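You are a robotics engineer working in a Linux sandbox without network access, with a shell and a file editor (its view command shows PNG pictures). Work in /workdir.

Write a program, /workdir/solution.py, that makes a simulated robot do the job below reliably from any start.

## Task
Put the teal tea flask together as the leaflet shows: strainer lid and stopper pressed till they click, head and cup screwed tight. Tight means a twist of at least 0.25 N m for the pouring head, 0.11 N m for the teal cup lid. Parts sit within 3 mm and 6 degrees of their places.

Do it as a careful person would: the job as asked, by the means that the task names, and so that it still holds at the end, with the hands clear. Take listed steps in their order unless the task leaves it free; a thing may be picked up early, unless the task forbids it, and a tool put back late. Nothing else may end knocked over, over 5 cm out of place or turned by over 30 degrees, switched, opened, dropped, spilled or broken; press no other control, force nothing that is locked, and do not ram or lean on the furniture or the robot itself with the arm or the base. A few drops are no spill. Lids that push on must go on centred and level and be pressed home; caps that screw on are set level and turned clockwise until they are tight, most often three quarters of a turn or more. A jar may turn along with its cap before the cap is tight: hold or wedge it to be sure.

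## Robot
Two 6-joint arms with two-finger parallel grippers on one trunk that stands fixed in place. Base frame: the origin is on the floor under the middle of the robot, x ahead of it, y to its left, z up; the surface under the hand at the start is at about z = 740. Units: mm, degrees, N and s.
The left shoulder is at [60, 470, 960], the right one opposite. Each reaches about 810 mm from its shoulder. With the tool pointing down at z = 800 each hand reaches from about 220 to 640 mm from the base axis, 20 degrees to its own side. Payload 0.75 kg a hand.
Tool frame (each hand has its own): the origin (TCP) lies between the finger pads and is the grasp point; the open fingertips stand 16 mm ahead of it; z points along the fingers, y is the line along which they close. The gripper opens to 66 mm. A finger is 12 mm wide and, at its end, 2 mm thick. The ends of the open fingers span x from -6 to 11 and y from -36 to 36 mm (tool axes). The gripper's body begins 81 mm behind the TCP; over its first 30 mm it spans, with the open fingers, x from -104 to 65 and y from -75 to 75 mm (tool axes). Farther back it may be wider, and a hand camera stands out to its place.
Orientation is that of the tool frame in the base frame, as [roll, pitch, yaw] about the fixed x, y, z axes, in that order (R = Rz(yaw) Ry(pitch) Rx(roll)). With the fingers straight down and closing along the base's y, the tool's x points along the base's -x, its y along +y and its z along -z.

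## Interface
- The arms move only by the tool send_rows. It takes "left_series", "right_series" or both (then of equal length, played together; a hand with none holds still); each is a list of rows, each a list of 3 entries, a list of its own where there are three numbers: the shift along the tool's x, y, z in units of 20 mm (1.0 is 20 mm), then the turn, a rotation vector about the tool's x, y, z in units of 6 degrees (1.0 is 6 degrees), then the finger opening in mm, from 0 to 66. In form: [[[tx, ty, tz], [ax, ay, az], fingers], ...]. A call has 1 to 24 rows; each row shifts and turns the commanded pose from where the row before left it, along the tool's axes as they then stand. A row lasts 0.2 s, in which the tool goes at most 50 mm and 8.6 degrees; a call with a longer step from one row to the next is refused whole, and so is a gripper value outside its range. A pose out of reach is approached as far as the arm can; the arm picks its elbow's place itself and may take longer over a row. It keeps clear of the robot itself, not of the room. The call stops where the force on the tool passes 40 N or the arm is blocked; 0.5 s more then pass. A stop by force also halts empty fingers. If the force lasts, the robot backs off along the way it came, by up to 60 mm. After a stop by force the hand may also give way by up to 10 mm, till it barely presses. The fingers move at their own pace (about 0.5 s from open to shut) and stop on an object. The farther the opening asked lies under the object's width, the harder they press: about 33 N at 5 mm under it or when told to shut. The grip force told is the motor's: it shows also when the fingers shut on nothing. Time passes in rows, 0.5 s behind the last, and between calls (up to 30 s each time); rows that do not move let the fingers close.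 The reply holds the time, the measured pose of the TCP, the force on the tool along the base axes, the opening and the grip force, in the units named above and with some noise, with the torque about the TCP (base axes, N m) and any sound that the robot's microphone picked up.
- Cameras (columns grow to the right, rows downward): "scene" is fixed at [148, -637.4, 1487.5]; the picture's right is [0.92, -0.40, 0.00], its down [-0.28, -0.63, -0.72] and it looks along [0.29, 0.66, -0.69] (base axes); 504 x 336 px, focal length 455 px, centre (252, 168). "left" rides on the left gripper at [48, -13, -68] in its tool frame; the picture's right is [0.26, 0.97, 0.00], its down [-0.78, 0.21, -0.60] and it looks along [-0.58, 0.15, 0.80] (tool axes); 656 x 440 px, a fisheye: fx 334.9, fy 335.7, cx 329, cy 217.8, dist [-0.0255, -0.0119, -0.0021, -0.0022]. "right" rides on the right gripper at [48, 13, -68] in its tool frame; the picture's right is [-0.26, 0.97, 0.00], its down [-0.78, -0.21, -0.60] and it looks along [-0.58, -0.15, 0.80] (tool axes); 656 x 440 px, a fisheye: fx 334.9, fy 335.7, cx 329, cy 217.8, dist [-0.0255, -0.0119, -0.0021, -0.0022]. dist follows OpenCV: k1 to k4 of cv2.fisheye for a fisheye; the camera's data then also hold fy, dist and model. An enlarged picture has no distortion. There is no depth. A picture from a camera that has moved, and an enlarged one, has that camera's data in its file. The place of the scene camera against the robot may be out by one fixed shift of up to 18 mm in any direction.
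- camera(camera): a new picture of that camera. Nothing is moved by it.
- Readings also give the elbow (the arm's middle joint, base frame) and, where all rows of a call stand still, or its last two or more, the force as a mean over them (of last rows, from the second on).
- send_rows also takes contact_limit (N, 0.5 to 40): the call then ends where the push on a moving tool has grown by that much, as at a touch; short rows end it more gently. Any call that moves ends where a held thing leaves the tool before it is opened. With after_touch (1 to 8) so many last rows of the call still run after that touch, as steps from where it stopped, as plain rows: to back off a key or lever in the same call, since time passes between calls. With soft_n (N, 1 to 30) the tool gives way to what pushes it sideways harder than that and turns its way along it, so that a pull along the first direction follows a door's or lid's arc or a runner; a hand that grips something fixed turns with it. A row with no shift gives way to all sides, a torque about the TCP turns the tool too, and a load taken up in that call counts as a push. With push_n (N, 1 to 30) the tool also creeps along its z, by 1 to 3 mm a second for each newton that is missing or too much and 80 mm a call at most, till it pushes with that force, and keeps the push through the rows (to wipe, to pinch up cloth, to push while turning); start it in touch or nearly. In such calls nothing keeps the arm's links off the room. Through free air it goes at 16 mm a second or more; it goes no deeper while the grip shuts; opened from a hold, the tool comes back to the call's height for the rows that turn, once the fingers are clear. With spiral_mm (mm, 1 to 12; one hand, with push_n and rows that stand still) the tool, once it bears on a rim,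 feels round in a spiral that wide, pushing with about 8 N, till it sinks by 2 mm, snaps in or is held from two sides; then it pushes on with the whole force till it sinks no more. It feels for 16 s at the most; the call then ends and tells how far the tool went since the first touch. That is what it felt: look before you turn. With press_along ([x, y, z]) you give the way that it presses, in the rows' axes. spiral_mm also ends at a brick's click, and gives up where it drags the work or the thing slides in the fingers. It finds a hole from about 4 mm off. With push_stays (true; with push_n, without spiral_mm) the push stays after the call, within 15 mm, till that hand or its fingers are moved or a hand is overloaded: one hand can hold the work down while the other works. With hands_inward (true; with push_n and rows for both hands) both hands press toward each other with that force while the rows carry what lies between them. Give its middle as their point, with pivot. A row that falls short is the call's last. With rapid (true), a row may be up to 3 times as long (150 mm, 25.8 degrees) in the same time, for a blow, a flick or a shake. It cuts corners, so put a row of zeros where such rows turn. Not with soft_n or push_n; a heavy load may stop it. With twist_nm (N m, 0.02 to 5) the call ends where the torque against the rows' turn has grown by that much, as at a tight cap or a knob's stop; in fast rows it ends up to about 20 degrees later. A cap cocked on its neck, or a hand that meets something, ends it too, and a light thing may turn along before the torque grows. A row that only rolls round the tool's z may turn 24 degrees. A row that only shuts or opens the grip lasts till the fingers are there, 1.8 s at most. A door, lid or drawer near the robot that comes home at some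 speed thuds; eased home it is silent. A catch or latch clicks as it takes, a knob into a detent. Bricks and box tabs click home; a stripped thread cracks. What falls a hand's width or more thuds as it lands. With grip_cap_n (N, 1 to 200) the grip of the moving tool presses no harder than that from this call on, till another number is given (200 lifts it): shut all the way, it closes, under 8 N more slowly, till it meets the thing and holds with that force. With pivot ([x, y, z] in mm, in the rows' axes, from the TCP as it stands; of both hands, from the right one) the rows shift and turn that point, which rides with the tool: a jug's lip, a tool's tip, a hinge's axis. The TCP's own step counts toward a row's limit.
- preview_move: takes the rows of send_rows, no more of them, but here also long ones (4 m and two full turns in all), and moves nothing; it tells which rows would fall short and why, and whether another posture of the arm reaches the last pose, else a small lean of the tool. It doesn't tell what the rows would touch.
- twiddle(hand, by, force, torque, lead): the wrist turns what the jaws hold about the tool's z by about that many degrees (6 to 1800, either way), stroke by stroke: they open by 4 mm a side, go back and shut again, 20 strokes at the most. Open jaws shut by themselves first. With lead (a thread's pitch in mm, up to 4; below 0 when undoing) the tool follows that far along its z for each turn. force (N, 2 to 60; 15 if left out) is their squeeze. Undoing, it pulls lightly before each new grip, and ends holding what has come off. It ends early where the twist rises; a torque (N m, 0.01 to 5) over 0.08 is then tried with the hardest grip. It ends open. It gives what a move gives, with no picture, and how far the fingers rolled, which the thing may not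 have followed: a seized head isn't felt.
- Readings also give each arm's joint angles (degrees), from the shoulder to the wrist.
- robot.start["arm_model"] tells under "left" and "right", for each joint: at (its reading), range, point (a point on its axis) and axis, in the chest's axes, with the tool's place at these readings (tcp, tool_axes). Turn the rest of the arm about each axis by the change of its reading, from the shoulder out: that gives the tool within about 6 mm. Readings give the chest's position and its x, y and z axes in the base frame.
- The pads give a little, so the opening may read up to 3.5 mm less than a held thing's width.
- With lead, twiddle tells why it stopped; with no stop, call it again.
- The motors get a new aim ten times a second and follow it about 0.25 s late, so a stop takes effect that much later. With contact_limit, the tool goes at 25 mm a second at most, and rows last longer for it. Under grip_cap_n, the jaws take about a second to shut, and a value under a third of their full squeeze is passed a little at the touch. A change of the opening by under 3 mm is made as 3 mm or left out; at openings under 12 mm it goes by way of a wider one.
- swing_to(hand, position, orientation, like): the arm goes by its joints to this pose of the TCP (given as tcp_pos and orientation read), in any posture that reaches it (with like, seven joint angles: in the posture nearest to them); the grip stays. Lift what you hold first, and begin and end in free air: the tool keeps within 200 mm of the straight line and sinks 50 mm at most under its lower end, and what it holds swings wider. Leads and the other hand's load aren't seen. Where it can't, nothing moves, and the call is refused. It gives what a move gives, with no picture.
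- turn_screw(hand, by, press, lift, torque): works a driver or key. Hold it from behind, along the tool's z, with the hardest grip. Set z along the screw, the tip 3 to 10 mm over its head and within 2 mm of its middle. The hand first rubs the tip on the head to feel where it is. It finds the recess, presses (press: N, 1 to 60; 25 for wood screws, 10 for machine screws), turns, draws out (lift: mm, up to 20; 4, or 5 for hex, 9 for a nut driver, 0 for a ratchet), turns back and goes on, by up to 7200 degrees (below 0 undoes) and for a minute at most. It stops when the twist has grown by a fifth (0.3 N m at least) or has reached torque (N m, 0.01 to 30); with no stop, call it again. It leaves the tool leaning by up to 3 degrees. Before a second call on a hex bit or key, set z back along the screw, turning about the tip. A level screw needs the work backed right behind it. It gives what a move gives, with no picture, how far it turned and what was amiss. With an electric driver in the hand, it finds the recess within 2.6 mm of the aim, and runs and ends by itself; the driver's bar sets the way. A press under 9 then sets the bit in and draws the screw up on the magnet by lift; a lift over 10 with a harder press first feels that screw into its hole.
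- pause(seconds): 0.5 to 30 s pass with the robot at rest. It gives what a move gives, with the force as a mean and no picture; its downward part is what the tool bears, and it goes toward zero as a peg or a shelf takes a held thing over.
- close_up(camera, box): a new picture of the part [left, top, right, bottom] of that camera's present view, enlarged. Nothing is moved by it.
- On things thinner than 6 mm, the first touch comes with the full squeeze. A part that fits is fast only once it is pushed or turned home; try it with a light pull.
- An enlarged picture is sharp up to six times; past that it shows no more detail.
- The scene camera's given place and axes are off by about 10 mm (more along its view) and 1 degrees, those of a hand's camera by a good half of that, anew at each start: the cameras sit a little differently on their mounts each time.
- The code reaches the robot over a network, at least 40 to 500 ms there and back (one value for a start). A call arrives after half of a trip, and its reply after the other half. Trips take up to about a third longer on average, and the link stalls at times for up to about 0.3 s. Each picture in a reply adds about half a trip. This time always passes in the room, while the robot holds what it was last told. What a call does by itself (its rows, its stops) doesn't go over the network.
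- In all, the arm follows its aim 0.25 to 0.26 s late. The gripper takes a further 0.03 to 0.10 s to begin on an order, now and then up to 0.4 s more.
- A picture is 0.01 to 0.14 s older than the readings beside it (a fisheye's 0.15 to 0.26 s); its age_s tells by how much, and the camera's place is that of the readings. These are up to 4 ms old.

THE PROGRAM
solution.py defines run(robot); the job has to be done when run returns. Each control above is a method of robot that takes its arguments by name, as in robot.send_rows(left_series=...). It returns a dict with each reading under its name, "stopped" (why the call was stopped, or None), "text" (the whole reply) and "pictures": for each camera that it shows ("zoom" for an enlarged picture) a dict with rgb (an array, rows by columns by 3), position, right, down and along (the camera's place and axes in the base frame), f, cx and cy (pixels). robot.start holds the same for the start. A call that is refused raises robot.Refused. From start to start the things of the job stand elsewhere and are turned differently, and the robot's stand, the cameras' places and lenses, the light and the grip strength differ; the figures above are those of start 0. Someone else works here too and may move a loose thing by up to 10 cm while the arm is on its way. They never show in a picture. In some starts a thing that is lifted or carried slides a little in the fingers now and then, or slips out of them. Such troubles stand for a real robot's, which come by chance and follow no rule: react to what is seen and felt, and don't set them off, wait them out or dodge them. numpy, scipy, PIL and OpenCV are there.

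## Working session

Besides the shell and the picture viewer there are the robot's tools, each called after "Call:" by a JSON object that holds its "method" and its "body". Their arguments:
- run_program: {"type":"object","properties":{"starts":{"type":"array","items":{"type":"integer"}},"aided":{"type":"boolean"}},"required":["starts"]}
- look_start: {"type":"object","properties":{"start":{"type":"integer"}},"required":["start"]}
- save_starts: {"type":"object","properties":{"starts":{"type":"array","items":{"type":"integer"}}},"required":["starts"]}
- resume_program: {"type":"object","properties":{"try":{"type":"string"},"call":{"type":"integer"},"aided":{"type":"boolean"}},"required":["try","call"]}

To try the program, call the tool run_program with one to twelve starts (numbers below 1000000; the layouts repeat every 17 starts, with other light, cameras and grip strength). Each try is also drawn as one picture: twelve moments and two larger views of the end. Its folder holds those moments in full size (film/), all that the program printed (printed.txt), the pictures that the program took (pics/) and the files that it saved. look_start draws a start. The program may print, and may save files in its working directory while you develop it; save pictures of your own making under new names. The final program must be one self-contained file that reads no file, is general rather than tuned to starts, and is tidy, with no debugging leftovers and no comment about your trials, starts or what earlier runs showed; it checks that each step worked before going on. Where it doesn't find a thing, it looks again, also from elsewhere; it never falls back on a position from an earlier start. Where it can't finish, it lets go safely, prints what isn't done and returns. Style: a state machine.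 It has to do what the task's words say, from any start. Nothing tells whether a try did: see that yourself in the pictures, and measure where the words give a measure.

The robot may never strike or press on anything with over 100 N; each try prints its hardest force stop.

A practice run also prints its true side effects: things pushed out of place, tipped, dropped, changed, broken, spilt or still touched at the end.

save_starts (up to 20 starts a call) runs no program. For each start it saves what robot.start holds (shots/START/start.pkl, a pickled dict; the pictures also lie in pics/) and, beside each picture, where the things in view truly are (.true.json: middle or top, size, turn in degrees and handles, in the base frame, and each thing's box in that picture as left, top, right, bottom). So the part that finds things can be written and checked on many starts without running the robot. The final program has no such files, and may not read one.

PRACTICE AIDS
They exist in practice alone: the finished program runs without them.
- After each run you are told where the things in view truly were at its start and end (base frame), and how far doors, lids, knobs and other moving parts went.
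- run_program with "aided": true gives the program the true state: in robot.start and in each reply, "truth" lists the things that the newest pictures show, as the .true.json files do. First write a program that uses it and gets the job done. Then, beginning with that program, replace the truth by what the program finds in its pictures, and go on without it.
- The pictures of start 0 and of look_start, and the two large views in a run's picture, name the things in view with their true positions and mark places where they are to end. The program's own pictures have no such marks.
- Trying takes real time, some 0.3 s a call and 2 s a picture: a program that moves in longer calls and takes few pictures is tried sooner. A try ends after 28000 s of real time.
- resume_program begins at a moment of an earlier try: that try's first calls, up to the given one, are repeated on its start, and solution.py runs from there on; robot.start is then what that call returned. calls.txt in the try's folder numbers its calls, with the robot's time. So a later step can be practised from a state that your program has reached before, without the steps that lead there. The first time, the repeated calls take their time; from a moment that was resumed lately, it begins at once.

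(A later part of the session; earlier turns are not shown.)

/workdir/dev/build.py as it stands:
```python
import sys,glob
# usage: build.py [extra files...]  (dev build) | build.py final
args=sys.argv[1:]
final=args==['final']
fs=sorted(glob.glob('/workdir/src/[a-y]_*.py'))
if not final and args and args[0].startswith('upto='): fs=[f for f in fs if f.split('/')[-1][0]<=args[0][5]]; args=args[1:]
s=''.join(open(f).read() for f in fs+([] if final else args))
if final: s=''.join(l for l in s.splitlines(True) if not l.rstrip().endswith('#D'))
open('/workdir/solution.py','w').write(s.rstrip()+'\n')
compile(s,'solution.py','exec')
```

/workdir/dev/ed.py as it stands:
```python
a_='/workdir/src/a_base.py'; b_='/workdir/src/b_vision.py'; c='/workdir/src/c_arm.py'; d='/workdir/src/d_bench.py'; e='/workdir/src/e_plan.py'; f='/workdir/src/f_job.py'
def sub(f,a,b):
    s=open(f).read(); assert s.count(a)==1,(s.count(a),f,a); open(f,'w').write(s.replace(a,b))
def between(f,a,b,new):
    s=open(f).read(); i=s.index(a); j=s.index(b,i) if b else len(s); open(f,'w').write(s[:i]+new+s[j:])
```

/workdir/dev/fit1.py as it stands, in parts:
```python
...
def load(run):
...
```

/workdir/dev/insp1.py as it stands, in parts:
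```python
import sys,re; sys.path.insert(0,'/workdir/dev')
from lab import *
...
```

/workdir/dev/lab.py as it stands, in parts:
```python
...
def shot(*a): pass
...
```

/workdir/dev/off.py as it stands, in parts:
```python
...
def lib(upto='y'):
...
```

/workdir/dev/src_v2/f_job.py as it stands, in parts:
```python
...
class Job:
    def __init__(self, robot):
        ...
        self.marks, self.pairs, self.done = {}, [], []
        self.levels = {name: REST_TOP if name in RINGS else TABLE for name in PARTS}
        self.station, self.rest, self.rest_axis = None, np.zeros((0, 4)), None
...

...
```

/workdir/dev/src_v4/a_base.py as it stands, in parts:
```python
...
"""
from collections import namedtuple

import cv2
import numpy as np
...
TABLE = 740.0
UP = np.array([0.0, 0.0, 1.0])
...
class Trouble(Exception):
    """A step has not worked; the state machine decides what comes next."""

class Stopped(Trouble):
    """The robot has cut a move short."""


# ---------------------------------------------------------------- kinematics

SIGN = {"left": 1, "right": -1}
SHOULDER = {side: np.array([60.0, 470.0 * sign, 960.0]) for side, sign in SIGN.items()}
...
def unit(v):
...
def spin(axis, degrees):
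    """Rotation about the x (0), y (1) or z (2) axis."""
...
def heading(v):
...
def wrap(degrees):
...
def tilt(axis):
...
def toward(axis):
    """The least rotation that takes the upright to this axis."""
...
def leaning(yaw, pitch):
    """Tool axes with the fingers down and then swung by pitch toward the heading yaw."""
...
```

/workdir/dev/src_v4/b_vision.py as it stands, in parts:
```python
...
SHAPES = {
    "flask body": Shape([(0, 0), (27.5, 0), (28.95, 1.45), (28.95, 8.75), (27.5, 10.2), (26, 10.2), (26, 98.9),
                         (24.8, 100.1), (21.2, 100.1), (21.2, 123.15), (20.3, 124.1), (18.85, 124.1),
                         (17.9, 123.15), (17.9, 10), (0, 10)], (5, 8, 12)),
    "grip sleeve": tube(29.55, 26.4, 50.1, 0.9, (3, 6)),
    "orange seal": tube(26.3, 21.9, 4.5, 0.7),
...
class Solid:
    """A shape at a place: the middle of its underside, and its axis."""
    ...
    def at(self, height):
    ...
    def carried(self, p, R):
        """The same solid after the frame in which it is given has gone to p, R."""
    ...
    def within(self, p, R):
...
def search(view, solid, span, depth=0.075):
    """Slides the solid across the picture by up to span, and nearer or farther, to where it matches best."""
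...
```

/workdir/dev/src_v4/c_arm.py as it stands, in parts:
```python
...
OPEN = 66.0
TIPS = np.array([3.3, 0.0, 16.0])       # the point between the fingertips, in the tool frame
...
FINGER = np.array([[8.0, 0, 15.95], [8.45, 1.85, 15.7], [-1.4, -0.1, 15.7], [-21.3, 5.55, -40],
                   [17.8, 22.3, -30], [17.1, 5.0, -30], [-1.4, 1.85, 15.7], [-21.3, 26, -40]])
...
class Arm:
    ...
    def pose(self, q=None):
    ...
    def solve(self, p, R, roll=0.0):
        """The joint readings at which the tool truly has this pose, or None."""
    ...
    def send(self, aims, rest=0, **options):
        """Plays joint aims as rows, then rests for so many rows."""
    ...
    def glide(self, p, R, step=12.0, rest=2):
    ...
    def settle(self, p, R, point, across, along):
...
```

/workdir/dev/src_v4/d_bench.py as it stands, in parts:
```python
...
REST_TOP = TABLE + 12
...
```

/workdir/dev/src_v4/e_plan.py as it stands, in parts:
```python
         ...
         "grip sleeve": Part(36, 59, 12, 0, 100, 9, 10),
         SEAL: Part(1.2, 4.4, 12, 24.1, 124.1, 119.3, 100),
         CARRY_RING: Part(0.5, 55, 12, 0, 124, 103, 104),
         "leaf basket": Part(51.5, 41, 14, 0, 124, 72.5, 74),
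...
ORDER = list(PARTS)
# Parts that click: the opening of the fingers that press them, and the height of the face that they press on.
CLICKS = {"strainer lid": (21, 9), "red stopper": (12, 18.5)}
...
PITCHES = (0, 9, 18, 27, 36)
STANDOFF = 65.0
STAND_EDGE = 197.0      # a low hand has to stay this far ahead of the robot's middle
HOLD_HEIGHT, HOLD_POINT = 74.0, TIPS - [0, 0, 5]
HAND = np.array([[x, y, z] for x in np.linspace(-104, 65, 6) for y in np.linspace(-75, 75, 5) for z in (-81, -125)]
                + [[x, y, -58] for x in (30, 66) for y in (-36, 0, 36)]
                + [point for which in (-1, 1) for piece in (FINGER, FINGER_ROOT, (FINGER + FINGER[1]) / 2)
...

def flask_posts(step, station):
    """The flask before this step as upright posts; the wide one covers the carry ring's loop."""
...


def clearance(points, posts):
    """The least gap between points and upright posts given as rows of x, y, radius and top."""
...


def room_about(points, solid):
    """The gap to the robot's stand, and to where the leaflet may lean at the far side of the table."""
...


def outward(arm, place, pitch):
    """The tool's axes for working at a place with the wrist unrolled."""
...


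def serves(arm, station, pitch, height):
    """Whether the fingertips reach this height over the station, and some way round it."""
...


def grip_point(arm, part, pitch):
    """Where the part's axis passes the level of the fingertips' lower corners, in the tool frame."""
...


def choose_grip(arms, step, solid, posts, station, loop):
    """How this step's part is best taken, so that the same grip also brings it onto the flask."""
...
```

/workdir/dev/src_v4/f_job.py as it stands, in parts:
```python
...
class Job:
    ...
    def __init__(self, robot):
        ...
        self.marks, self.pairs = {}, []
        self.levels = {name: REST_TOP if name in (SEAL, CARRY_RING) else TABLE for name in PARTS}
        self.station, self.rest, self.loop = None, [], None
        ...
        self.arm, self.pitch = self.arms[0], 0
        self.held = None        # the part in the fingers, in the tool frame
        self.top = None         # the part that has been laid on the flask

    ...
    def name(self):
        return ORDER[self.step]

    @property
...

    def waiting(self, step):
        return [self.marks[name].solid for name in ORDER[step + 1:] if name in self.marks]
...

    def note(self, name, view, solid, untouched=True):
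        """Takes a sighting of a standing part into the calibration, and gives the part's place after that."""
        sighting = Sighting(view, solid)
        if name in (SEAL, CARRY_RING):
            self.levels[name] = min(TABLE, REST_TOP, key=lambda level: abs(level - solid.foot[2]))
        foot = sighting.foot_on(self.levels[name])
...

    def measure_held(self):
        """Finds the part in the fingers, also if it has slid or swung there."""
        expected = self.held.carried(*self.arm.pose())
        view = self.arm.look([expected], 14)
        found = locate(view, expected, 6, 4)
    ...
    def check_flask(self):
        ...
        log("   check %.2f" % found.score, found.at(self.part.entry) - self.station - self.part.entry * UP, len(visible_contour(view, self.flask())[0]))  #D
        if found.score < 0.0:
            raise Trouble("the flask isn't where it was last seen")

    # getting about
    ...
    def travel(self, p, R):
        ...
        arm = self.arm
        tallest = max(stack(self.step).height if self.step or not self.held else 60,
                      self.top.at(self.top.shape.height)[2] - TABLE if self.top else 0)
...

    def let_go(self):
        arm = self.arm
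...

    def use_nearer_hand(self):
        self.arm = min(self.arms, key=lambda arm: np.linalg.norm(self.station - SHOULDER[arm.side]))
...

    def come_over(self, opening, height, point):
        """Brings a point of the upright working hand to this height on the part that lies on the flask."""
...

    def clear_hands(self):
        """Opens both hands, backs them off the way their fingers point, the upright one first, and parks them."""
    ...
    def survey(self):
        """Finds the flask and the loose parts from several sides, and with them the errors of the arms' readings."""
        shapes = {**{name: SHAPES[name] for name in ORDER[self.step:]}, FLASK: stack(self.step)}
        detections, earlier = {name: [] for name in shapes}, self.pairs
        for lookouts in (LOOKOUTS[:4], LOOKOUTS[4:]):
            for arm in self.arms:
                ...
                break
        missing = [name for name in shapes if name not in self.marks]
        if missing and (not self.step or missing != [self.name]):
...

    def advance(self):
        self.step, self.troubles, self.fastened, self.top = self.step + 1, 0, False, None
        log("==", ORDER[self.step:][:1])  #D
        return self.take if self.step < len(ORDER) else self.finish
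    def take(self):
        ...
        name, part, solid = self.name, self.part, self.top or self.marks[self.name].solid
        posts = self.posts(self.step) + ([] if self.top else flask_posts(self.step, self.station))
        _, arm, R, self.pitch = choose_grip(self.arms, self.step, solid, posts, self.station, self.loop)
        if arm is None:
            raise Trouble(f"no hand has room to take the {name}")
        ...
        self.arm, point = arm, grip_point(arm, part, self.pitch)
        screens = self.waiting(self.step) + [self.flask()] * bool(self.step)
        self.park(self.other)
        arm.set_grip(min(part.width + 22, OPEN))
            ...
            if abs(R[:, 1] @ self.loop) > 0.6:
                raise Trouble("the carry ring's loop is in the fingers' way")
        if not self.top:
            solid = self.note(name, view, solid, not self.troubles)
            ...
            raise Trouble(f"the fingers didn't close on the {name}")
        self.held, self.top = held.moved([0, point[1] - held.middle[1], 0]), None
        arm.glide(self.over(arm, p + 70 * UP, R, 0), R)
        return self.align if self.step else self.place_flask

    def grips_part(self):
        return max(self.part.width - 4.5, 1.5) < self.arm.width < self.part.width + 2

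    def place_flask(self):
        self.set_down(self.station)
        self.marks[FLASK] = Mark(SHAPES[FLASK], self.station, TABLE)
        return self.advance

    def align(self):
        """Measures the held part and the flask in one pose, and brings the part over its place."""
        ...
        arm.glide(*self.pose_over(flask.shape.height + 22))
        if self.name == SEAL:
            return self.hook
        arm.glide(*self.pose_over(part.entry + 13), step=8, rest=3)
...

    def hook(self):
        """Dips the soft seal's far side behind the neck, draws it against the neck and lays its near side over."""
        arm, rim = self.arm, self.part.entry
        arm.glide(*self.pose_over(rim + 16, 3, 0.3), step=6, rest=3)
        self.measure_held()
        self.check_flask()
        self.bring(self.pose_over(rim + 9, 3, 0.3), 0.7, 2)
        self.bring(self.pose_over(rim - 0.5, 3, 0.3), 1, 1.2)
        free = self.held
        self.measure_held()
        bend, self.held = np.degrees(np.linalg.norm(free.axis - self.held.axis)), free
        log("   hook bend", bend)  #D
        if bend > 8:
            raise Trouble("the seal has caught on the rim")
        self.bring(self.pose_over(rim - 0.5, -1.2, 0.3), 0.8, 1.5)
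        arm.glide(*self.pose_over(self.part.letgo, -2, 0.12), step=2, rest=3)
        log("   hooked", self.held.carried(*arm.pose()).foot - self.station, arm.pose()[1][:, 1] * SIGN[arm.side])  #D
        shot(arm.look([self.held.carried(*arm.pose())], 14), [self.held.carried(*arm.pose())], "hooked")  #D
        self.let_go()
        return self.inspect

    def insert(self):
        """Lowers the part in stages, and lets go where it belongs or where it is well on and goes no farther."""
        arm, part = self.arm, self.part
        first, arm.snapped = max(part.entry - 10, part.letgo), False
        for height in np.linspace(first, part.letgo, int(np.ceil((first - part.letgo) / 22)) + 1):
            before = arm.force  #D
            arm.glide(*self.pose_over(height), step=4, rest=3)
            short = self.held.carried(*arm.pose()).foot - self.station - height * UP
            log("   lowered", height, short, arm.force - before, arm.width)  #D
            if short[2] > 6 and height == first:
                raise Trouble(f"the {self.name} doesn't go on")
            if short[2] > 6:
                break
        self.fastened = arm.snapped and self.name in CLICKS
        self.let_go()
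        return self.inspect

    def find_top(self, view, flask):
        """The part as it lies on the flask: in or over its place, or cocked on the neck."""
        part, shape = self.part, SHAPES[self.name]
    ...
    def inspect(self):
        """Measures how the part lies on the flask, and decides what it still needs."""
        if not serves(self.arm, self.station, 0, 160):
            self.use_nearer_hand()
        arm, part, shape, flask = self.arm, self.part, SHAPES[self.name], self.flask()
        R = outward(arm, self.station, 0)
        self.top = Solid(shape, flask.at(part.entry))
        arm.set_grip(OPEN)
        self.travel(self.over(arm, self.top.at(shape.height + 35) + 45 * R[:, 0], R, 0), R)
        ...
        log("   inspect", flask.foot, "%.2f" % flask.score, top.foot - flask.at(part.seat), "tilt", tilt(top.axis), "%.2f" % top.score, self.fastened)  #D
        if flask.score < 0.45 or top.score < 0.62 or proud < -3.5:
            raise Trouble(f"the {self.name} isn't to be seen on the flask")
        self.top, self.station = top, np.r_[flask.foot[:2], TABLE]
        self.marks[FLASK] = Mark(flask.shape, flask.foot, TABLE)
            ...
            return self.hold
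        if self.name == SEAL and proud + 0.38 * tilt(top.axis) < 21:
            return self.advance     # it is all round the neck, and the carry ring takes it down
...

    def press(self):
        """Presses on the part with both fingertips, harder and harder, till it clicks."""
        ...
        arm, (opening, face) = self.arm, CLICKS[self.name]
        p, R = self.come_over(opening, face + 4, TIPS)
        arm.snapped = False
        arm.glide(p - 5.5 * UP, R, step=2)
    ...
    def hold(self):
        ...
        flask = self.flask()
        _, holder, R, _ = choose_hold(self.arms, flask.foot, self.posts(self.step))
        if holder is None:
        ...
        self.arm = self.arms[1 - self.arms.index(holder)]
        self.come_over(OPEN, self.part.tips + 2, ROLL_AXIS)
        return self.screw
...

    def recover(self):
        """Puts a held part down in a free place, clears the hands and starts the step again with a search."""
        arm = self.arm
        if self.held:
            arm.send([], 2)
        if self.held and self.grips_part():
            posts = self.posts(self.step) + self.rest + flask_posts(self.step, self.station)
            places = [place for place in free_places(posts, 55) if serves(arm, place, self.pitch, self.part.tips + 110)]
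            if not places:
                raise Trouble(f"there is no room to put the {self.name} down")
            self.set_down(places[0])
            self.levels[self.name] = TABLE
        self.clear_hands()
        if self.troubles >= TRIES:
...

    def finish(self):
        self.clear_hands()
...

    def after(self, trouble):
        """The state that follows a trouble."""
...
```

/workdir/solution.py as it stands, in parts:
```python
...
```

```bash
cd /workdir && cat > /tmp/e1.py <<'E'
import sys; sys.path.insert(0,'/workdir/dev')
from ed import *
sub(e,'SEAL: Part(1.2, 4.4, 12, 24.1, 124.1, 119.3, 100)','SEAL: Part(1.2, 4.4, 12, 24.1, 124.1, 120.6, 100)')
sub(e,'CARRY_RING: Part(0.5, 55, 12, 0, 124, 103, 104)','CARRY_RING: Part(1, 55, 20, 0, 124.1, 103, 104)')
sub(e,'''# Parts that click:''','''# Rings, and the slope at which they are hooked over the neck.
RINGS = {SEAL: 0.3, CARRY_RING: 0.2}
# Parts that click:''')
sub(e,'''STANDOFF = 65.0
''','''STANDOFF = 65.0
STATIONS = [np.array([x, y, TABLE]) for x in (280, 305, 330) for y in range(-120, 121, 20)]
SPARE_PLACES = [np.array([x, y, TABLE]) for x in range(280, 490, 40) for y in range(-360, 361, 40)]
GAP = 55.0              # the room that a part needs round its axis where it is put down
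''')
between(e,'def flask_posts(','def clearance(','')
between(e,'def room_about(','def outward(','')
between(e,'def serves(','def grip_point(','''def serves(arm, place, pitch):
    """Whether the fingertips reach this place, and some way round it."""
    R = outward(arm, place, pitch)
    return arm.solve(place + 8 * unit(-R[:, 0] * [1, 1, 0]) - R @ TIPS, R) is not None


''')
between(e,'def choose_grip(',None,'''def room_along(arm, path, R, posts, farthest=0.0):
    """The hand's least gap on a path: to posts, to the robot's stand, and to where the leaflet may lean."""
    if any(arm.solve(spot, R) is None for spot in path):
        return -1
    points = np.vstack([HAND @ R.T + spot for spot in path])
    out, high = points[:, 0], points[:, 2] - TABLE
    return min(clearance(points, posts), np.maximum(out - STAND_EDGE, high - 110).min() + 5,
               (max(600, farthest + 25) + 0.364 * high - out).min())


class Layout(namedtuple("Layout", "arms step feet rest loop")):
    """The table before a step of the job: where the flask and the loose parts stand, and the rings' rest."""

    def moved(self, name, foot):
        return self._replace(feet={**self.feet, name: foot})

    def loose(self):
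        return [name for name in ORDER[max(self.step, 1):] if name in self.feet]

    def posts(self, *but):
        """What stands on the table, but for the named parts; the flask's wide post covers the ring's loop."""
        posts = [[*self.feet[name][:2], SHAPES[name].radius, self.feet[name][2] + SHAPES[name].height]
                 for name in self.loose() if name not in but]
        if FLASK not in but:
            posts.append([*self.feet[FLASK][:2], 30, TABLE + stack(self.step).height])
            posts += [[*self.feet[FLASK][:2], 57, TABLE + 110]] * (self.step > ORDER.index(CARRY_RING))
        on_rest = any(self.feet[name][2] > TABLE for name in but if name in self.feet)
        return posts if on_rest else posts + self.rest

    def crowd(self, station):
        """The loose parts that leave the flask no room at this station."""
        return [name for name in self.loose()
                if np.linalg.norm((self.feet[name] - station)[:2]) < SHAPES[name].radius + GAP]

    def grip(self, name, station=None, lying=None):
        """How a part is best taken, so that the same grip brings it to the station; it may lie on the flask."""
        part, solid, best = PARTS[name], lying or Solid(SHAPES[name], self.feet[name]), NO_GRIP
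        posts = self.posts(name, FLASK) if lying else self.posts(name)
        lean = toward(solid.axis) if tilt(solid.axis) > 4 else np.eye(3)
        height = part.tips + (stack(self.step).height + 30 if self.step else 70)
        goal = (solid.foot if station is None else station) + height * UP
        for arm in self.arms:
            for pitch in PITCHES:
                toll = pitch * {SEAL: 0.8, CARRY_RING: 0.5}.get(name, 0.25)
                if best.score > 30 - toll or not serves(arm, goal, pitch):
                    continue
                for yaw in range(0, 360, 10):
                    R = lean @ leaning(yaw, pitch)
                    p = solid.at(part.tips) - R @ grip_point(arm, part, pitch)
                    if arm.solve(p, R) is None or (name == CARRY_RING and abs(R[:, 1] @ self.loop) > 0.45):
                        continue
                    if name == SEAL and R[2, 1] * SIGN[arm.side] > 0.1 - 0.9 * np.radians(tilt(solid.axis)):
                        continue    # a cocked seal is pinched at its high side
                    path = [p, p - STANDOFF / 2 * R[:, 2], p - STANDOFF * R[:, 2], p + 70 * UP]
                    room = room_along(arm, path, R, posts, solid.foot[0] + solid.shape.radius)
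                    if room <= 0:
                        continue
                    joints = np.abs([arm.solve(spot, R) for spot in path])
                    score = (min(room, 22) + min(room, 8) - toll - 0.04 * joints[:, 5].max()
                             - 0.1 * joints[:, 3].max() - 0.6 * max(36 - joints[:, 2].min(), 0))
                    if joints[:, 3].max() < 75 and score > best.score:
                        best = Grip(score, arm, R, pitch)
        return best

    def hold(self):
        """How one hand best holds the flask from the side while the other one turns this step's cap."""
        foot, posts, best = self.feet[FLASK], self.posts(FLASK, ORDER[self.step]), NO_GRIP
        for holder, turner in (self.arms, self.arms[::-1]):
            for swerve in range(-20, 41, 5) if serves(turner, foot + 205 * UP, 0) else ():
                R = leaning(heading(foot - SHOULDER[holder.side]) - swerve * SIGN[holder.side], 85)
                path = [foot + HOLD_HEIGHT * UP - R @ HOLD_POINT - back * R[:, 2] for back in (0, 40, 80)]
                room = room_along(holder, path, R, posts)
                margin = min((HAND @ R.T + spot)[:, 0].min() for spot in path) - STAND_EDGE
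                score = 14 + min(room, margin, 16) - 0.25 * abs(swerve)
                if min(room, margin) > 2 and score > best.score:
                    best = Grip(score, holder, R, 85)
        return best

    def rate(self, station):
        """How well the rest of the job would go with the flask at this station, once there is room there."""
        crowd = self.crowd(station)
        if not self.step and (set(crowd) & set(RINGS) or clearance(station[None], self.rest) < GAP):
            return -np.inf
        scores = [self.grip(name).score - 15 for name in crowd]
        layout = self._replace(feet={name: foot for name, foot in self.feet.items() if name not in crowd})
        if np.linalg.norm(station - self.feet[FLASK]) > 1:
            scores.append(layout.grip(FLASK, station).score - 5)
        for step in range(max(self.step, 1), len(ORDER)):
            layout = layout.moved(FLASK, station)._replace(step=step)
            if ORDER[step] in layout.feet:
                scores.append(layout.grip(ORDER[step], station).score)
            if ORDER[step] in CAPS:
                scores.append(layout.hold().score)
        return sum(score - 30 for score in scores) + 2 * min(scores)
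''')

sub(a_,'''class Stopped(Trouble):
    """The robot has cut a move short."""
''','''class Stopped(Trouble):
    """The robot has cut a move short."""


class Caught(Trouble):
    """The part in the fingers has missed its way onto the flask."""
''')

sub(f,'''        self.held = None        # the part in the fingers''','''        self.errand = None      # a part that is being moved on the table before the job begins
        self.held = None        # the part in the fingers''')
sub(f,"        return ORDER[self.step]\n","        return self.errand or ORDER[self.step]\n")
between(f,"    def waiting(self, step):","    def note(",'''    def layout(self):
        feet = {name: mark.solid.foot for name, mark in self.marks.items()}
        return Layout(self.arms, self.step, feet, self.rest, self.loop)

    def others(self):
        """What stands on the table beside the part that is being worked on."""
        loose = [self.marks[name].solid for name in self.layout().loose() if name != self.name]
        return loose + [self.flask()] * (self.name != FLASK)

''')
sub(f,'''        if name in (SEAL, CARRY_RING):
            self.levels[name] = min''','''        if name in RINGS:
            self.levels[name] = min''')
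sub(f,"REST_TOP if name in (SEAL, CARRY_RING) else TABLE","REST_TOP if name in RINGS else TABLE")
sub(f,'''    def measure_held(self):
        """Finds the part in the fingers, also if it has slid or swung there."""
        expected = self.held.carried(*self.arm.pose())
        view = self.arm.look([expected], 14)''','''    def measure_held(self, screens=()):
        """Finds the part in the fingers, also if it has slid or swung there."""
        expected = self.held.carried(*self.arm.pose())
        view = self.arm.look([expected], 14, screens)''')
sub(f,'''        if found.score < 0.0:
            raise Trouble("the flask isn't where it was last seen")
''','''        if found.score < 0.4:
            raise Caught("the flask isn't where it was last seen")

    def check_free(self):
        """Makes sure that the flask hasn't swung the part in the fingers."""
        free = self.held
        self.measure_held([self.flask()])
        log("   swung", np.degrees(np.linalg.norm(free.axis - self.held.axis)))  #D
        if np.linalg.norm(free.axis - self.held.axis) > np.radians(8):
            raise Caught(f"the {self.name} has caught on the rim")
        if self.name == SEAL:   # it springs back
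            self.held = free
''')
sub(f,'''        tallest = max(stack(self.step).height if self.step or not self.held else 60,''','''        tallest = max(60 if self.held and self.name == FLASK else stack(self.step).height,''')
between(f,"    def let_go(self):","    def use_nearer_hand(",'''    def let_go(self, lift):
        arm = self.arm
        arm.set_grip(min(self.part.width + 16, OPEN))
        self.held = None
        p, R = arm.pose()
        arm.glide(self.over(arm, p + lift * UP, R, 0), R)

    def spare_place(self):
        """The free place at which the held part is best put down."""
        layout, rooms = self.layout(), []
        posts = layout.posts(self.name) + self.rest + [[*self.station[:2], 45, TABLE]] * (self.name != FLASK)
        for place in SPARE_PLACES:
            p, R = self.pose_for(place)
            gap = min(np.linalg.norm(place[:2] - post[:2]) - post[2] for post in posts)
            if gap > GAP and room_along(self.arm, [p, p + 75 * UP], R, posts) > 4:
                rooms.append((min(gap, 100) - 0.2 * max(np.linalg.norm((place - SHOULDER[self.arm.side])[:2]), 450), place))
        if not rooms:
            raise Trouble(f"there is no room to put the {self.name} down")
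        roomy = [place for _, place in sorted(rooms, key=lambda room: -room[0])[:10]]
        return max(roomy, key=lambda place: layout.moved(self.name, place).rate(self.station))

    def set_down(self, place):
        """Stands the held part on the table, and looks whether it stands."""
        shape = self.held.shape
        self.travel(*self.pose_for(place + 70 * UP))
        self.measure_held()
        self.arm.glide(*self.pose_for(place + 8 * UP), rest=3)
        self.arm.glide(*self.pose_for(place - (0 if self.name in RINGS else 3) * UP), step=3, rest=3)
        self.let_go(shape.height - self.part.tips + 25)
        self.note(self.name, *self.measure(self.arm, Solid(shape, place), 8, 1, self.others()), False)

''')
between(f,"    def come_over(","    def clear_hands(",'''    def come_over(self, solid, R, opening, height, point, screens=()):
        """Measures the flask or the part on it, and brings a point of the working hand to this height on that."""
        arm = self.arm
        arm.set_grip(OPEN)
        self.travel(solid.at(solid.shape.height + 18) - R @ point, R)
        p = self.measure(arm, solid, 8, 1.5, screens)[1].at(height) - R @ point
        arm.set_grip(opening)
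        arm.glide(p, R, step=8, rest=3)
        arm.settle(p, R, point, 0.7, 1.8)
        return p

''')
between(f,"        shapes = {**{name: SHAPES[name] for name in ORDER[self.step:]}","        for lookouts in",'''        shapes = {**{name: SHAPES[name] for name in ORDER[self.step + bool(self.top):]}, FLASK: stack(self.step)}
        detections, earlier, known = {name: [] for name in shapes}, self.pairs, self.marks
''')
between(f,"        missing = [name for name in shapes if","    def advance(self):",'''        later = {name: known[name] for name in ORDER[self.step + 1:] if name in known and self.step}
        self.marks = {**later, **self.marks}
        missing = [name for name in shapes if name not in self.marks]
        if missing and (not self.step or missing != [self.name]):
            raise Trouble("not found: " + ", ".join(missing))
        if not self.step:
            return self.plan
        self.station = self.marks[FLASK].solid.foot
        return self.inspect if missing or self.top else self.take

    def plan(self):
        """Chooses where the flask is put together."""
        seal, ring = (self.marks[name].solid.foot for name in RINGS)
        self.loop = unit((ring - seal) * [1, 1, 0])
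        self.rest = [[*(seal + self.loop * along)[:2], 21, REST_TOP + 6] for along in range(-15, 135, 20)]
        layout = self.layout()
        self.station = max([layout.feet[FLASK], *STATIONS], key=layout.rate)
        log("station", self.station, layout.rate(self.station), layout.crowd(self.station), [arm.errors for arm in self.arms])  #D
        return self.make_room

    def make_room(self):
        """Has the parts that stand at the station put aside, and then the flask brought there."""
        layout = self.layout()
        astray = [FLASK] * int(np.linalg.norm(layout.feet[FLASK] - self.station) > 10)
        self.errand = next(iter(layout.crowd(self.station) + astray), None)
        return self.take if self.errand else self.advance

''')
between(f,'''        posts = self.posts(self.step) + ([] if self.top''','''        if arm is None:''','''        _, arm, R, self.pitch = self.layout().grip(name, self.station if self.step or name == FLASK else None, self.top)
''')
sub(f,'''        screens = self.waiting(self.step) + [self.flask()] * bool(self.step)
''','''        screens = self.others()
''')
sub(f,'''                raise Trouble("the carry ring's loop is in the fingers' way")
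''','''                return self.again(self.take)
''')
between(f,"        self.held, self.top = held.moved(","    def align(self):",'''        self.held, self.top = held.moved([0, point[1] - held.middle[1], 0]), None
        self.levels[name] = TABLE
        arm.glide(self.over(arm, p + 70 * UP, R, 0), R)
        return self.put_down if self.errand else self.align

    def grips_part(self):
        return max(self.part.width - 4.5, 1.5) < self.arm.width < self.part.width + 2

    def put_down(self):
        self.set_down(self.station if self.name == FLASK else self.spare_place())
        return self.advance if self.name == FLASK else self.make_room

''')
sub(f,'''        self.step, self.troubles, self.fastened, self.top = self.step + 1, 0, False, None
''','''        self.step, self.troubles, self.fastened, self.top, self.errand = self.step + 1, 0, False, None, None
''')
sub(f,'''        if self.name == SEAL:
            return self.hook''','''        if self.name in RINGS:
            return self.hook''')
between(f,"    def hook(self):","    def find_top(",'''    def hook(self):
        """Dips a ring's far side behind the neck, draws it against the neck and lays its near side over."""
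        arm, rim, dip = self.arm, self.part.entry, RINGS[self.name]
        arm.glide(*self.pose_over(rim + 16, 3, dip), step=6, rest=3)
        self.measure_held()
        self.check_flask()
        self.bring(self.pose_over(rim + 9, 3, dip), 0.7, 2)
        self.bring(self.pose_over(rim - 0.5, 3, dip), 1, 1.2)
        self.check_free()
        self.bring(self.pose_over(rim - 0.5, -1.2, dip), 0.8, 1.5)
        if self.name == CARRY_RING:
            arm.glide(*self.pose_over(rim - 6.5, -1), step=2, rest=3)
            log("   hooked", self.held.carried(*arm.pose()).foot - self.station, arm.pose()[1][:, 1] * SIGN[arm.side])  #D
            shot(arm.look([self.held.carried(*arm.pose())], 14), [self.held.carried(*arm.pose())], "hooked")  #D
            return self.insert
        p, R = self.pose_over(self.part.letgo, -2, 0.15)
        p[2] += max(TABLE + rim + 1.2 - (p + FINGER[:3] @ R.T)[:, 2].min(), 0)     # the inner finger stays over the rim
        self.bring((p, R), 1.2, 1)
        log("   hooked", self.held.carried(*arm.pose()).foot - self.station, arm.pose()[1][:, 1] * SIGN[arm.side], "tip", (arm.pose()[0] + FINGER[:3] @ arm.pose()[1].T)[:, 2].min() - TABLE - rim)  #D
        shot(arm.look([self.held.carried(*arm.pose())], 14), [self.held.carried(*arm.pose())], "hooked")  #D
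        return self.release

    def insert(self):
        """Lowers the part in stages, to where it belongs or to where it is well on and goes no farther."""
        arm, part = self.arm, self.part
        first, arm.snapped = max(part.entry - 10, part.letgo), False
        for height in np.linspace(first, part.letgo, int(np.ceil((first - part.letgo) / 22)) + 1):
            before = arm.force  #D
            arm.glide(*self.pose_over(height), step=4, rest=3)
            short = self.held.carried(*arm.pose()).foot - self.station - height * UP
            log("   lowered", height, short, arm.force - before, arm.width)  #D
            if short[2] > 6 and height == first:
                raise Caught(f"the {self.name} doesn't go on")
            if short[2] > 6:
                break
            if height == first and first > part.letgo and self.name not in CAPS:
                self.check_free()
        self.fastened = arm.snapped and self.name in CLICKS
        return self.release

    def release(self):
        self.top = self.held.carried(*self.arm.pose())
        self.let_go(self.part.entry - self.part.letgo + 30)
        return self.inspect

''')
sub(f,"        if not serves(self.arm, self.station, 0, 160):","        if not serves(self.arm, self.station + 160 * UP, 0):")
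sub(f,'''        if flask.score < 0.45 or top.score < 0.62 or proud < -3.5:
''','''        if flask.score < 0.45 or top.score < 0.62 or proud < -3.5:
            self.top = None
''')
between(f,"        if self.name == SEAL and proud + 0.38","    def press(self):",'''        round_neck = self.name in RINGS and part.seat + proud + 0.38 * tilt(top.axis) < part.entry + 2
        return self.again(self.comb if round_neck and self.troubles % 3 < 2 else self.take)

    def comb(self):
        """Strokes a ring that has stuck on the neck down to its place, with one fingertip on its high side."""
        self.use_nearer_hand()
        arm, part, R = self.arm, self.part, outward(self.arm, self.station, 0)
        if tilt(self.top.axis) > 4:
            R = spin(2, wrap(2 * (heading(self.top.axis) - heading(R[:, 1]))) / 2) @ R
        start = part.entry + 13
        p = self.come_over(self.flask(), R, 45, start, TIPS, [self.top])
        for height in np.linspace(part.entry - 2, part.seat + self.top.shape.height, 3):
            arm.glide(p + (height - start) * UP, R, step=3, rest=3)
            log("   combed", height, arm.pose()[0] - p - (height - start) * UP, arm.force)  #D
            if arm.pose()[0][2] > p[2] + height - start + 6:
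                break
        arm.set_grip(OPEN)
        arm.glide(p + 10 * UP, R)
        return self.inspect

''')
sub(f,'''        p, R = self.come_over(opening, face + 4, TIPS)
''','''        R = outward(arm, self.station, 0)
        p = self.come_over(self.top, R, opening, face + 4, TIPS)
''')
sub(f,"choose_hold(self.arms, flask.foot, self.posts(self.step))","self.layout().hold()")
sub(f,"        self.come_over(OPEN, self.part.tips + 2, ROLL_AXIS)","        self.come_over(self.top, outward(self.arm, self.station, 0), OPEN, self.part.tips + 2, ROLL_AXIS)")
between(f,"    def recover(self):","    def finish(self):",'''    def recover(self):
        """Puts a held part down in a free place, clears the hands and starts the step again with a search."""
        if self.held:
            self.arm.send([], 2)
        if self.held and self.grips_part() and self.troubles < TRIES + 2:
            self.set_down(self.spare_place())
        self.clear_hands()
        self.errand = None
        if self.troubles >= TRIES:
            return self.report
        return self.survey if self.marks else self.prepare

''')
between(f,"    def after(self, trouble):",None,'''    def again(self, state):
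        """Counts a trouble, and goes on with this state unless there have been too many."""
        self.troubles += 1
        return state if self.troubles < TRIES else self.recover if self.troubles < TRIES + 4 else self.report

    def after(self, trouble):
        """The state that follows a trouble."""
        print(f"Trouble: {trouble}")
        log("TROUBLE", trouble)  #D
        return self.again(self.align if isinstance(trouble, Caught) and self.troubles % 3 < 2 else self.recover)
''')
E
python3 /tmp/e1.py && cat > dev/plan1.py <<'E'
import sys; sys.path.insert(0,'/workdir/dev')
from off import *
from multiprocessing import Pool
L=lib(); L.log=lambda *a:0
LAY=pickle.load(open('/workdir/dev/layouts.pkl','rb'))
def one(n):
    lay=LAY[n]
    r=types.SimpleNamespace(start=pickle.load(open(f'/workdir/shots/{n%17}/start.pkl','rb')))
    job=L.Job(r); job.marks={k:L.Mark(L.SHAPES[k],lay[k],job.levels[k]) for k in L.PARTS}
    t=time.time(); job.plan(); st=job.station
    out='%2d %s %s rate %.0f |'%(n,lay['flask body'][:2],st[:2],job.layout().rate(st))
    while job.make_room()==job.take:
        k=job.name; g=job.layout().grip(k,st if k==L.FLASK else None); s=job.marks[k].solid
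        job.arm,job.pitch=g.arm,g.pitch; job.held=s.within(s.at(L.PARTS[k].tips)-g.R@L.grip_point(g.arm,L.PARTS[k],g.pitch),g.R)
        pl=st if k==L.FLASK else job.spare_place(); job.marks[k]=L.Mark(s.shape,pl,740)
        out+=' %s %s/%d->%s'%(k.split()[-1],g.arm.side[0],g.pitch,pl[:2])
    out+=' |'
    for i,k in list(enumerate(L.ORDER))[1:]:
        job.step=i; lo=job.layout(); s=job.marks[k].solid; g=lo.grip(k,st)
        if g.arm is None: out+=' FAIL'; continue
        p=s.at(L.PARTS[k].tips)-g.R@L.grip_point(g.arm,L.PARTS[k],g.pitch)
        out+=' %s%.0f/%d'%(g.arm.side[0],L.clearance(L.HAND@g.R.T+p,lo.posts(k)),g.pitch)
        if k in L.CAPS:
            h=lo.hold()
            out+=' [%s]'%('NONE' if h.arm is None else '%s%.0f'%(h.arm.side[0],L.wrap(L.heading(st-L.SHOULDER[h.arm.side])-L.heading(h.R[:,2]))*L.SIGN[h.arm.side]))
    return out+' %.0fs'%(time.time()-t)
if __name__=='__main__':
    import os
    with Pool(os.cpu_count()) as p:
        for o in p.imap(one,list(LAY)): print(o,flush=True)
E
nproc; time OMP_NUM_THREADS=1 python3 dev/plan1.py
```

```text
2
 0 [337.  57.] [280.  20.] rate 11 | body l/0->[280.  20.] | l60/0 l29/0 l56/0 r40/27 l57/0 r29/0 [r30] r96/0 r22/0 [r30] 21s
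 1 [510.  53.] [280. -40.] rate -12 | body l/18->[280. -40.] | l68/18 l37/0 l72/0 l23/0 l39/0 r141/0 [r35] l74/36 r24/0 [r35] 26s
 2 [510.  61.] [280.  80.] rate -20 | body l/18->[280.  80.] | l22/9 l36/0 l81/0 r25/18 l49/0 l41/18 [r30] r66/9 r267/18 [r30] 30s
 3 [503. -98.] [280.  20.] rate -12 | body r/9->[280.  20.] | l22/0 l41/0 l89/0 r22/0 l46/0 l30/9 [l35] r25/27 r97/0 [r30] 36s
 4 [322.  65.] [322.  65.] rate -3 | | l27/0 l35/0 l79/0 l46/27 l84/0 r26/18 [r20] r53/36 r243/18 [r20] 23s
 5 [ 528. -294.] [280.  20.] rate -15 | body r/0->[280.  20.] | r73/0 l22/0 l32/0 r89/0 l37/18 l29/0 [r35] r41/0 r89/0 [r30] 17s
 6 [456.  87.] [280.  60.] rate -19 | body l/0->[280.  60.] | r42/9 l41/0 l91/0 r20/9 l71/18 l35/0 [r30] l72/36 r178/18 [r30] 26s
 7 [ 547. -208.] [280. -40.] rate -38 | lid l/0->[320. 320.] body r/0->[280. -40.] | l56/18 l23/0 l22/0 l23/0 r32/27 l30/0 [l30] r39/0 l105/9 [l30] 48s
 8 [389.  59.] [330. -20.] rate -2 | body l/0->[330. -20.] | l31/36 l41/0 l89/0 r42/18 l23/18 r38/0 [l20] r92/18 r87/0 [l20] 22s
 9 [453. -16.] [280. -40.] rate -40 | lid r/0->[ 480. -320.] body r/9->[280. -40.] | l97/0 l45/0 l92/0 r79/27 l22/0 r72/0 [l30] l32/18 r201/0 [l30] 46s
10 [ 420. -101.] [280.  80.] rate -17 | body r/9->[280.  80.] | r48/27 l23/0 l44/0 l74/18 l18/0 l14/0 [r30] l23/0 r316/18 [r30] 39s
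11 [481.  32.] [330.   0.] rate -34 | stopper l/0->[320. 240.] body l/18->[330.   0.] | l48/0 l36/0 l143/0 l40/27 l26/0 r23/0 [r20] l55/0 l70/0 [l20] 35s
12 [353. 187.] [330.   0.] rate 11 | body l/0->[330.   0.] | l71/18 l24/0 l50/0 l36/0 l52/0 l24/0 [l20] l40/18 r24/9 [l20] 24s
13 [494.  -5.] [280.  20.] rate -42 | head r/0->[ 360. -360.] body l/27->[280.  20.] | l64/0 l24/0 l84/0 r61/0 r84/0 r56/0 [r30] r124/18 r133/0 [r30] 42s
14 [ 415. -114.] [305.   0.] rate -61 | body r/0->[305.   0.] | l33/0 r23/0 r46/36 l34/18 l30/27 r36/0 [l25] r22/36 r76/18 [l25] 29s
15 [586. 243.] [280. 120.] rate -3 | body l/9->[280. 120.] | l62/9 l35/0 l125/0 l31/0 r35/18 l78/27 [r25] l46/9 r184/27 [r25] 30s
16 [519. -43.] [280.  20.] rate -4 | body r/18->[280.  20.] | l36/18 l23/0 l48/0 r24/0 l45/0 r53/0 [r30] r34/0 r192/18 [r30] 31s
real	4m26.736s
user	8m43.047s
sys	0m0.157s
```

```bash
cd /workdir && cat > /tmp/e2.py <<'E'
import sys; sys.path.insert(0,'/workdir/dev')
from ed import *
between(e,'''        crowd = self.crowd(station)
        if not self.step and''','''        for step in range(max(self.step, 1)''','''        layout, scores = self, []
        if not self.step:
            crowd = self.crowd(station)
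            if set(crowd) & set(RINGS) or clearance(station[None], self.rest) < GAP:
                return -np.inf
            layout = self._replace(feet={name: foot for name, foot in self.feet.items() if name not in crowd})
            scores = [self.grip(name).score - 15 for name in crowd]
            if station is not self.feet[FLASK]:
                scores.append(layout.grip(FLASK, station).score - 5)
''')
sub(a_,"from collections import namedtuple\n","from collections import namedtuple\nfrom contextlib import suppress\n")
sub(f,'''        self.travel(*self.pose_for(place + 70 * UP))
        self.measure_held()
''','''        self.travel(*self.pose_for(place + 70 * UP))
        with suppress(Trouble):
            self.measure_held()
''')
sub(f,"if self.held and self.grips_part() and self.troubles < TRIES + 2:","if self.held and self.arm.width > 1.5 and self.troubles < TRIES + 2:")
sub(f,'''        if self.troubles >= TRIES:
            return self.report
        return self.survey''','''        if self.troubles >= TRIES or self.step == len(ORDER):
            return self.report
        return self.survey''')
E
python3 /tmp/e2.py && python3 dev/build.py dev/devlog.py && python3 -m pyflakes solution.py 2>&1 | head
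```

```text
python3.13: No module named pyflakes
```

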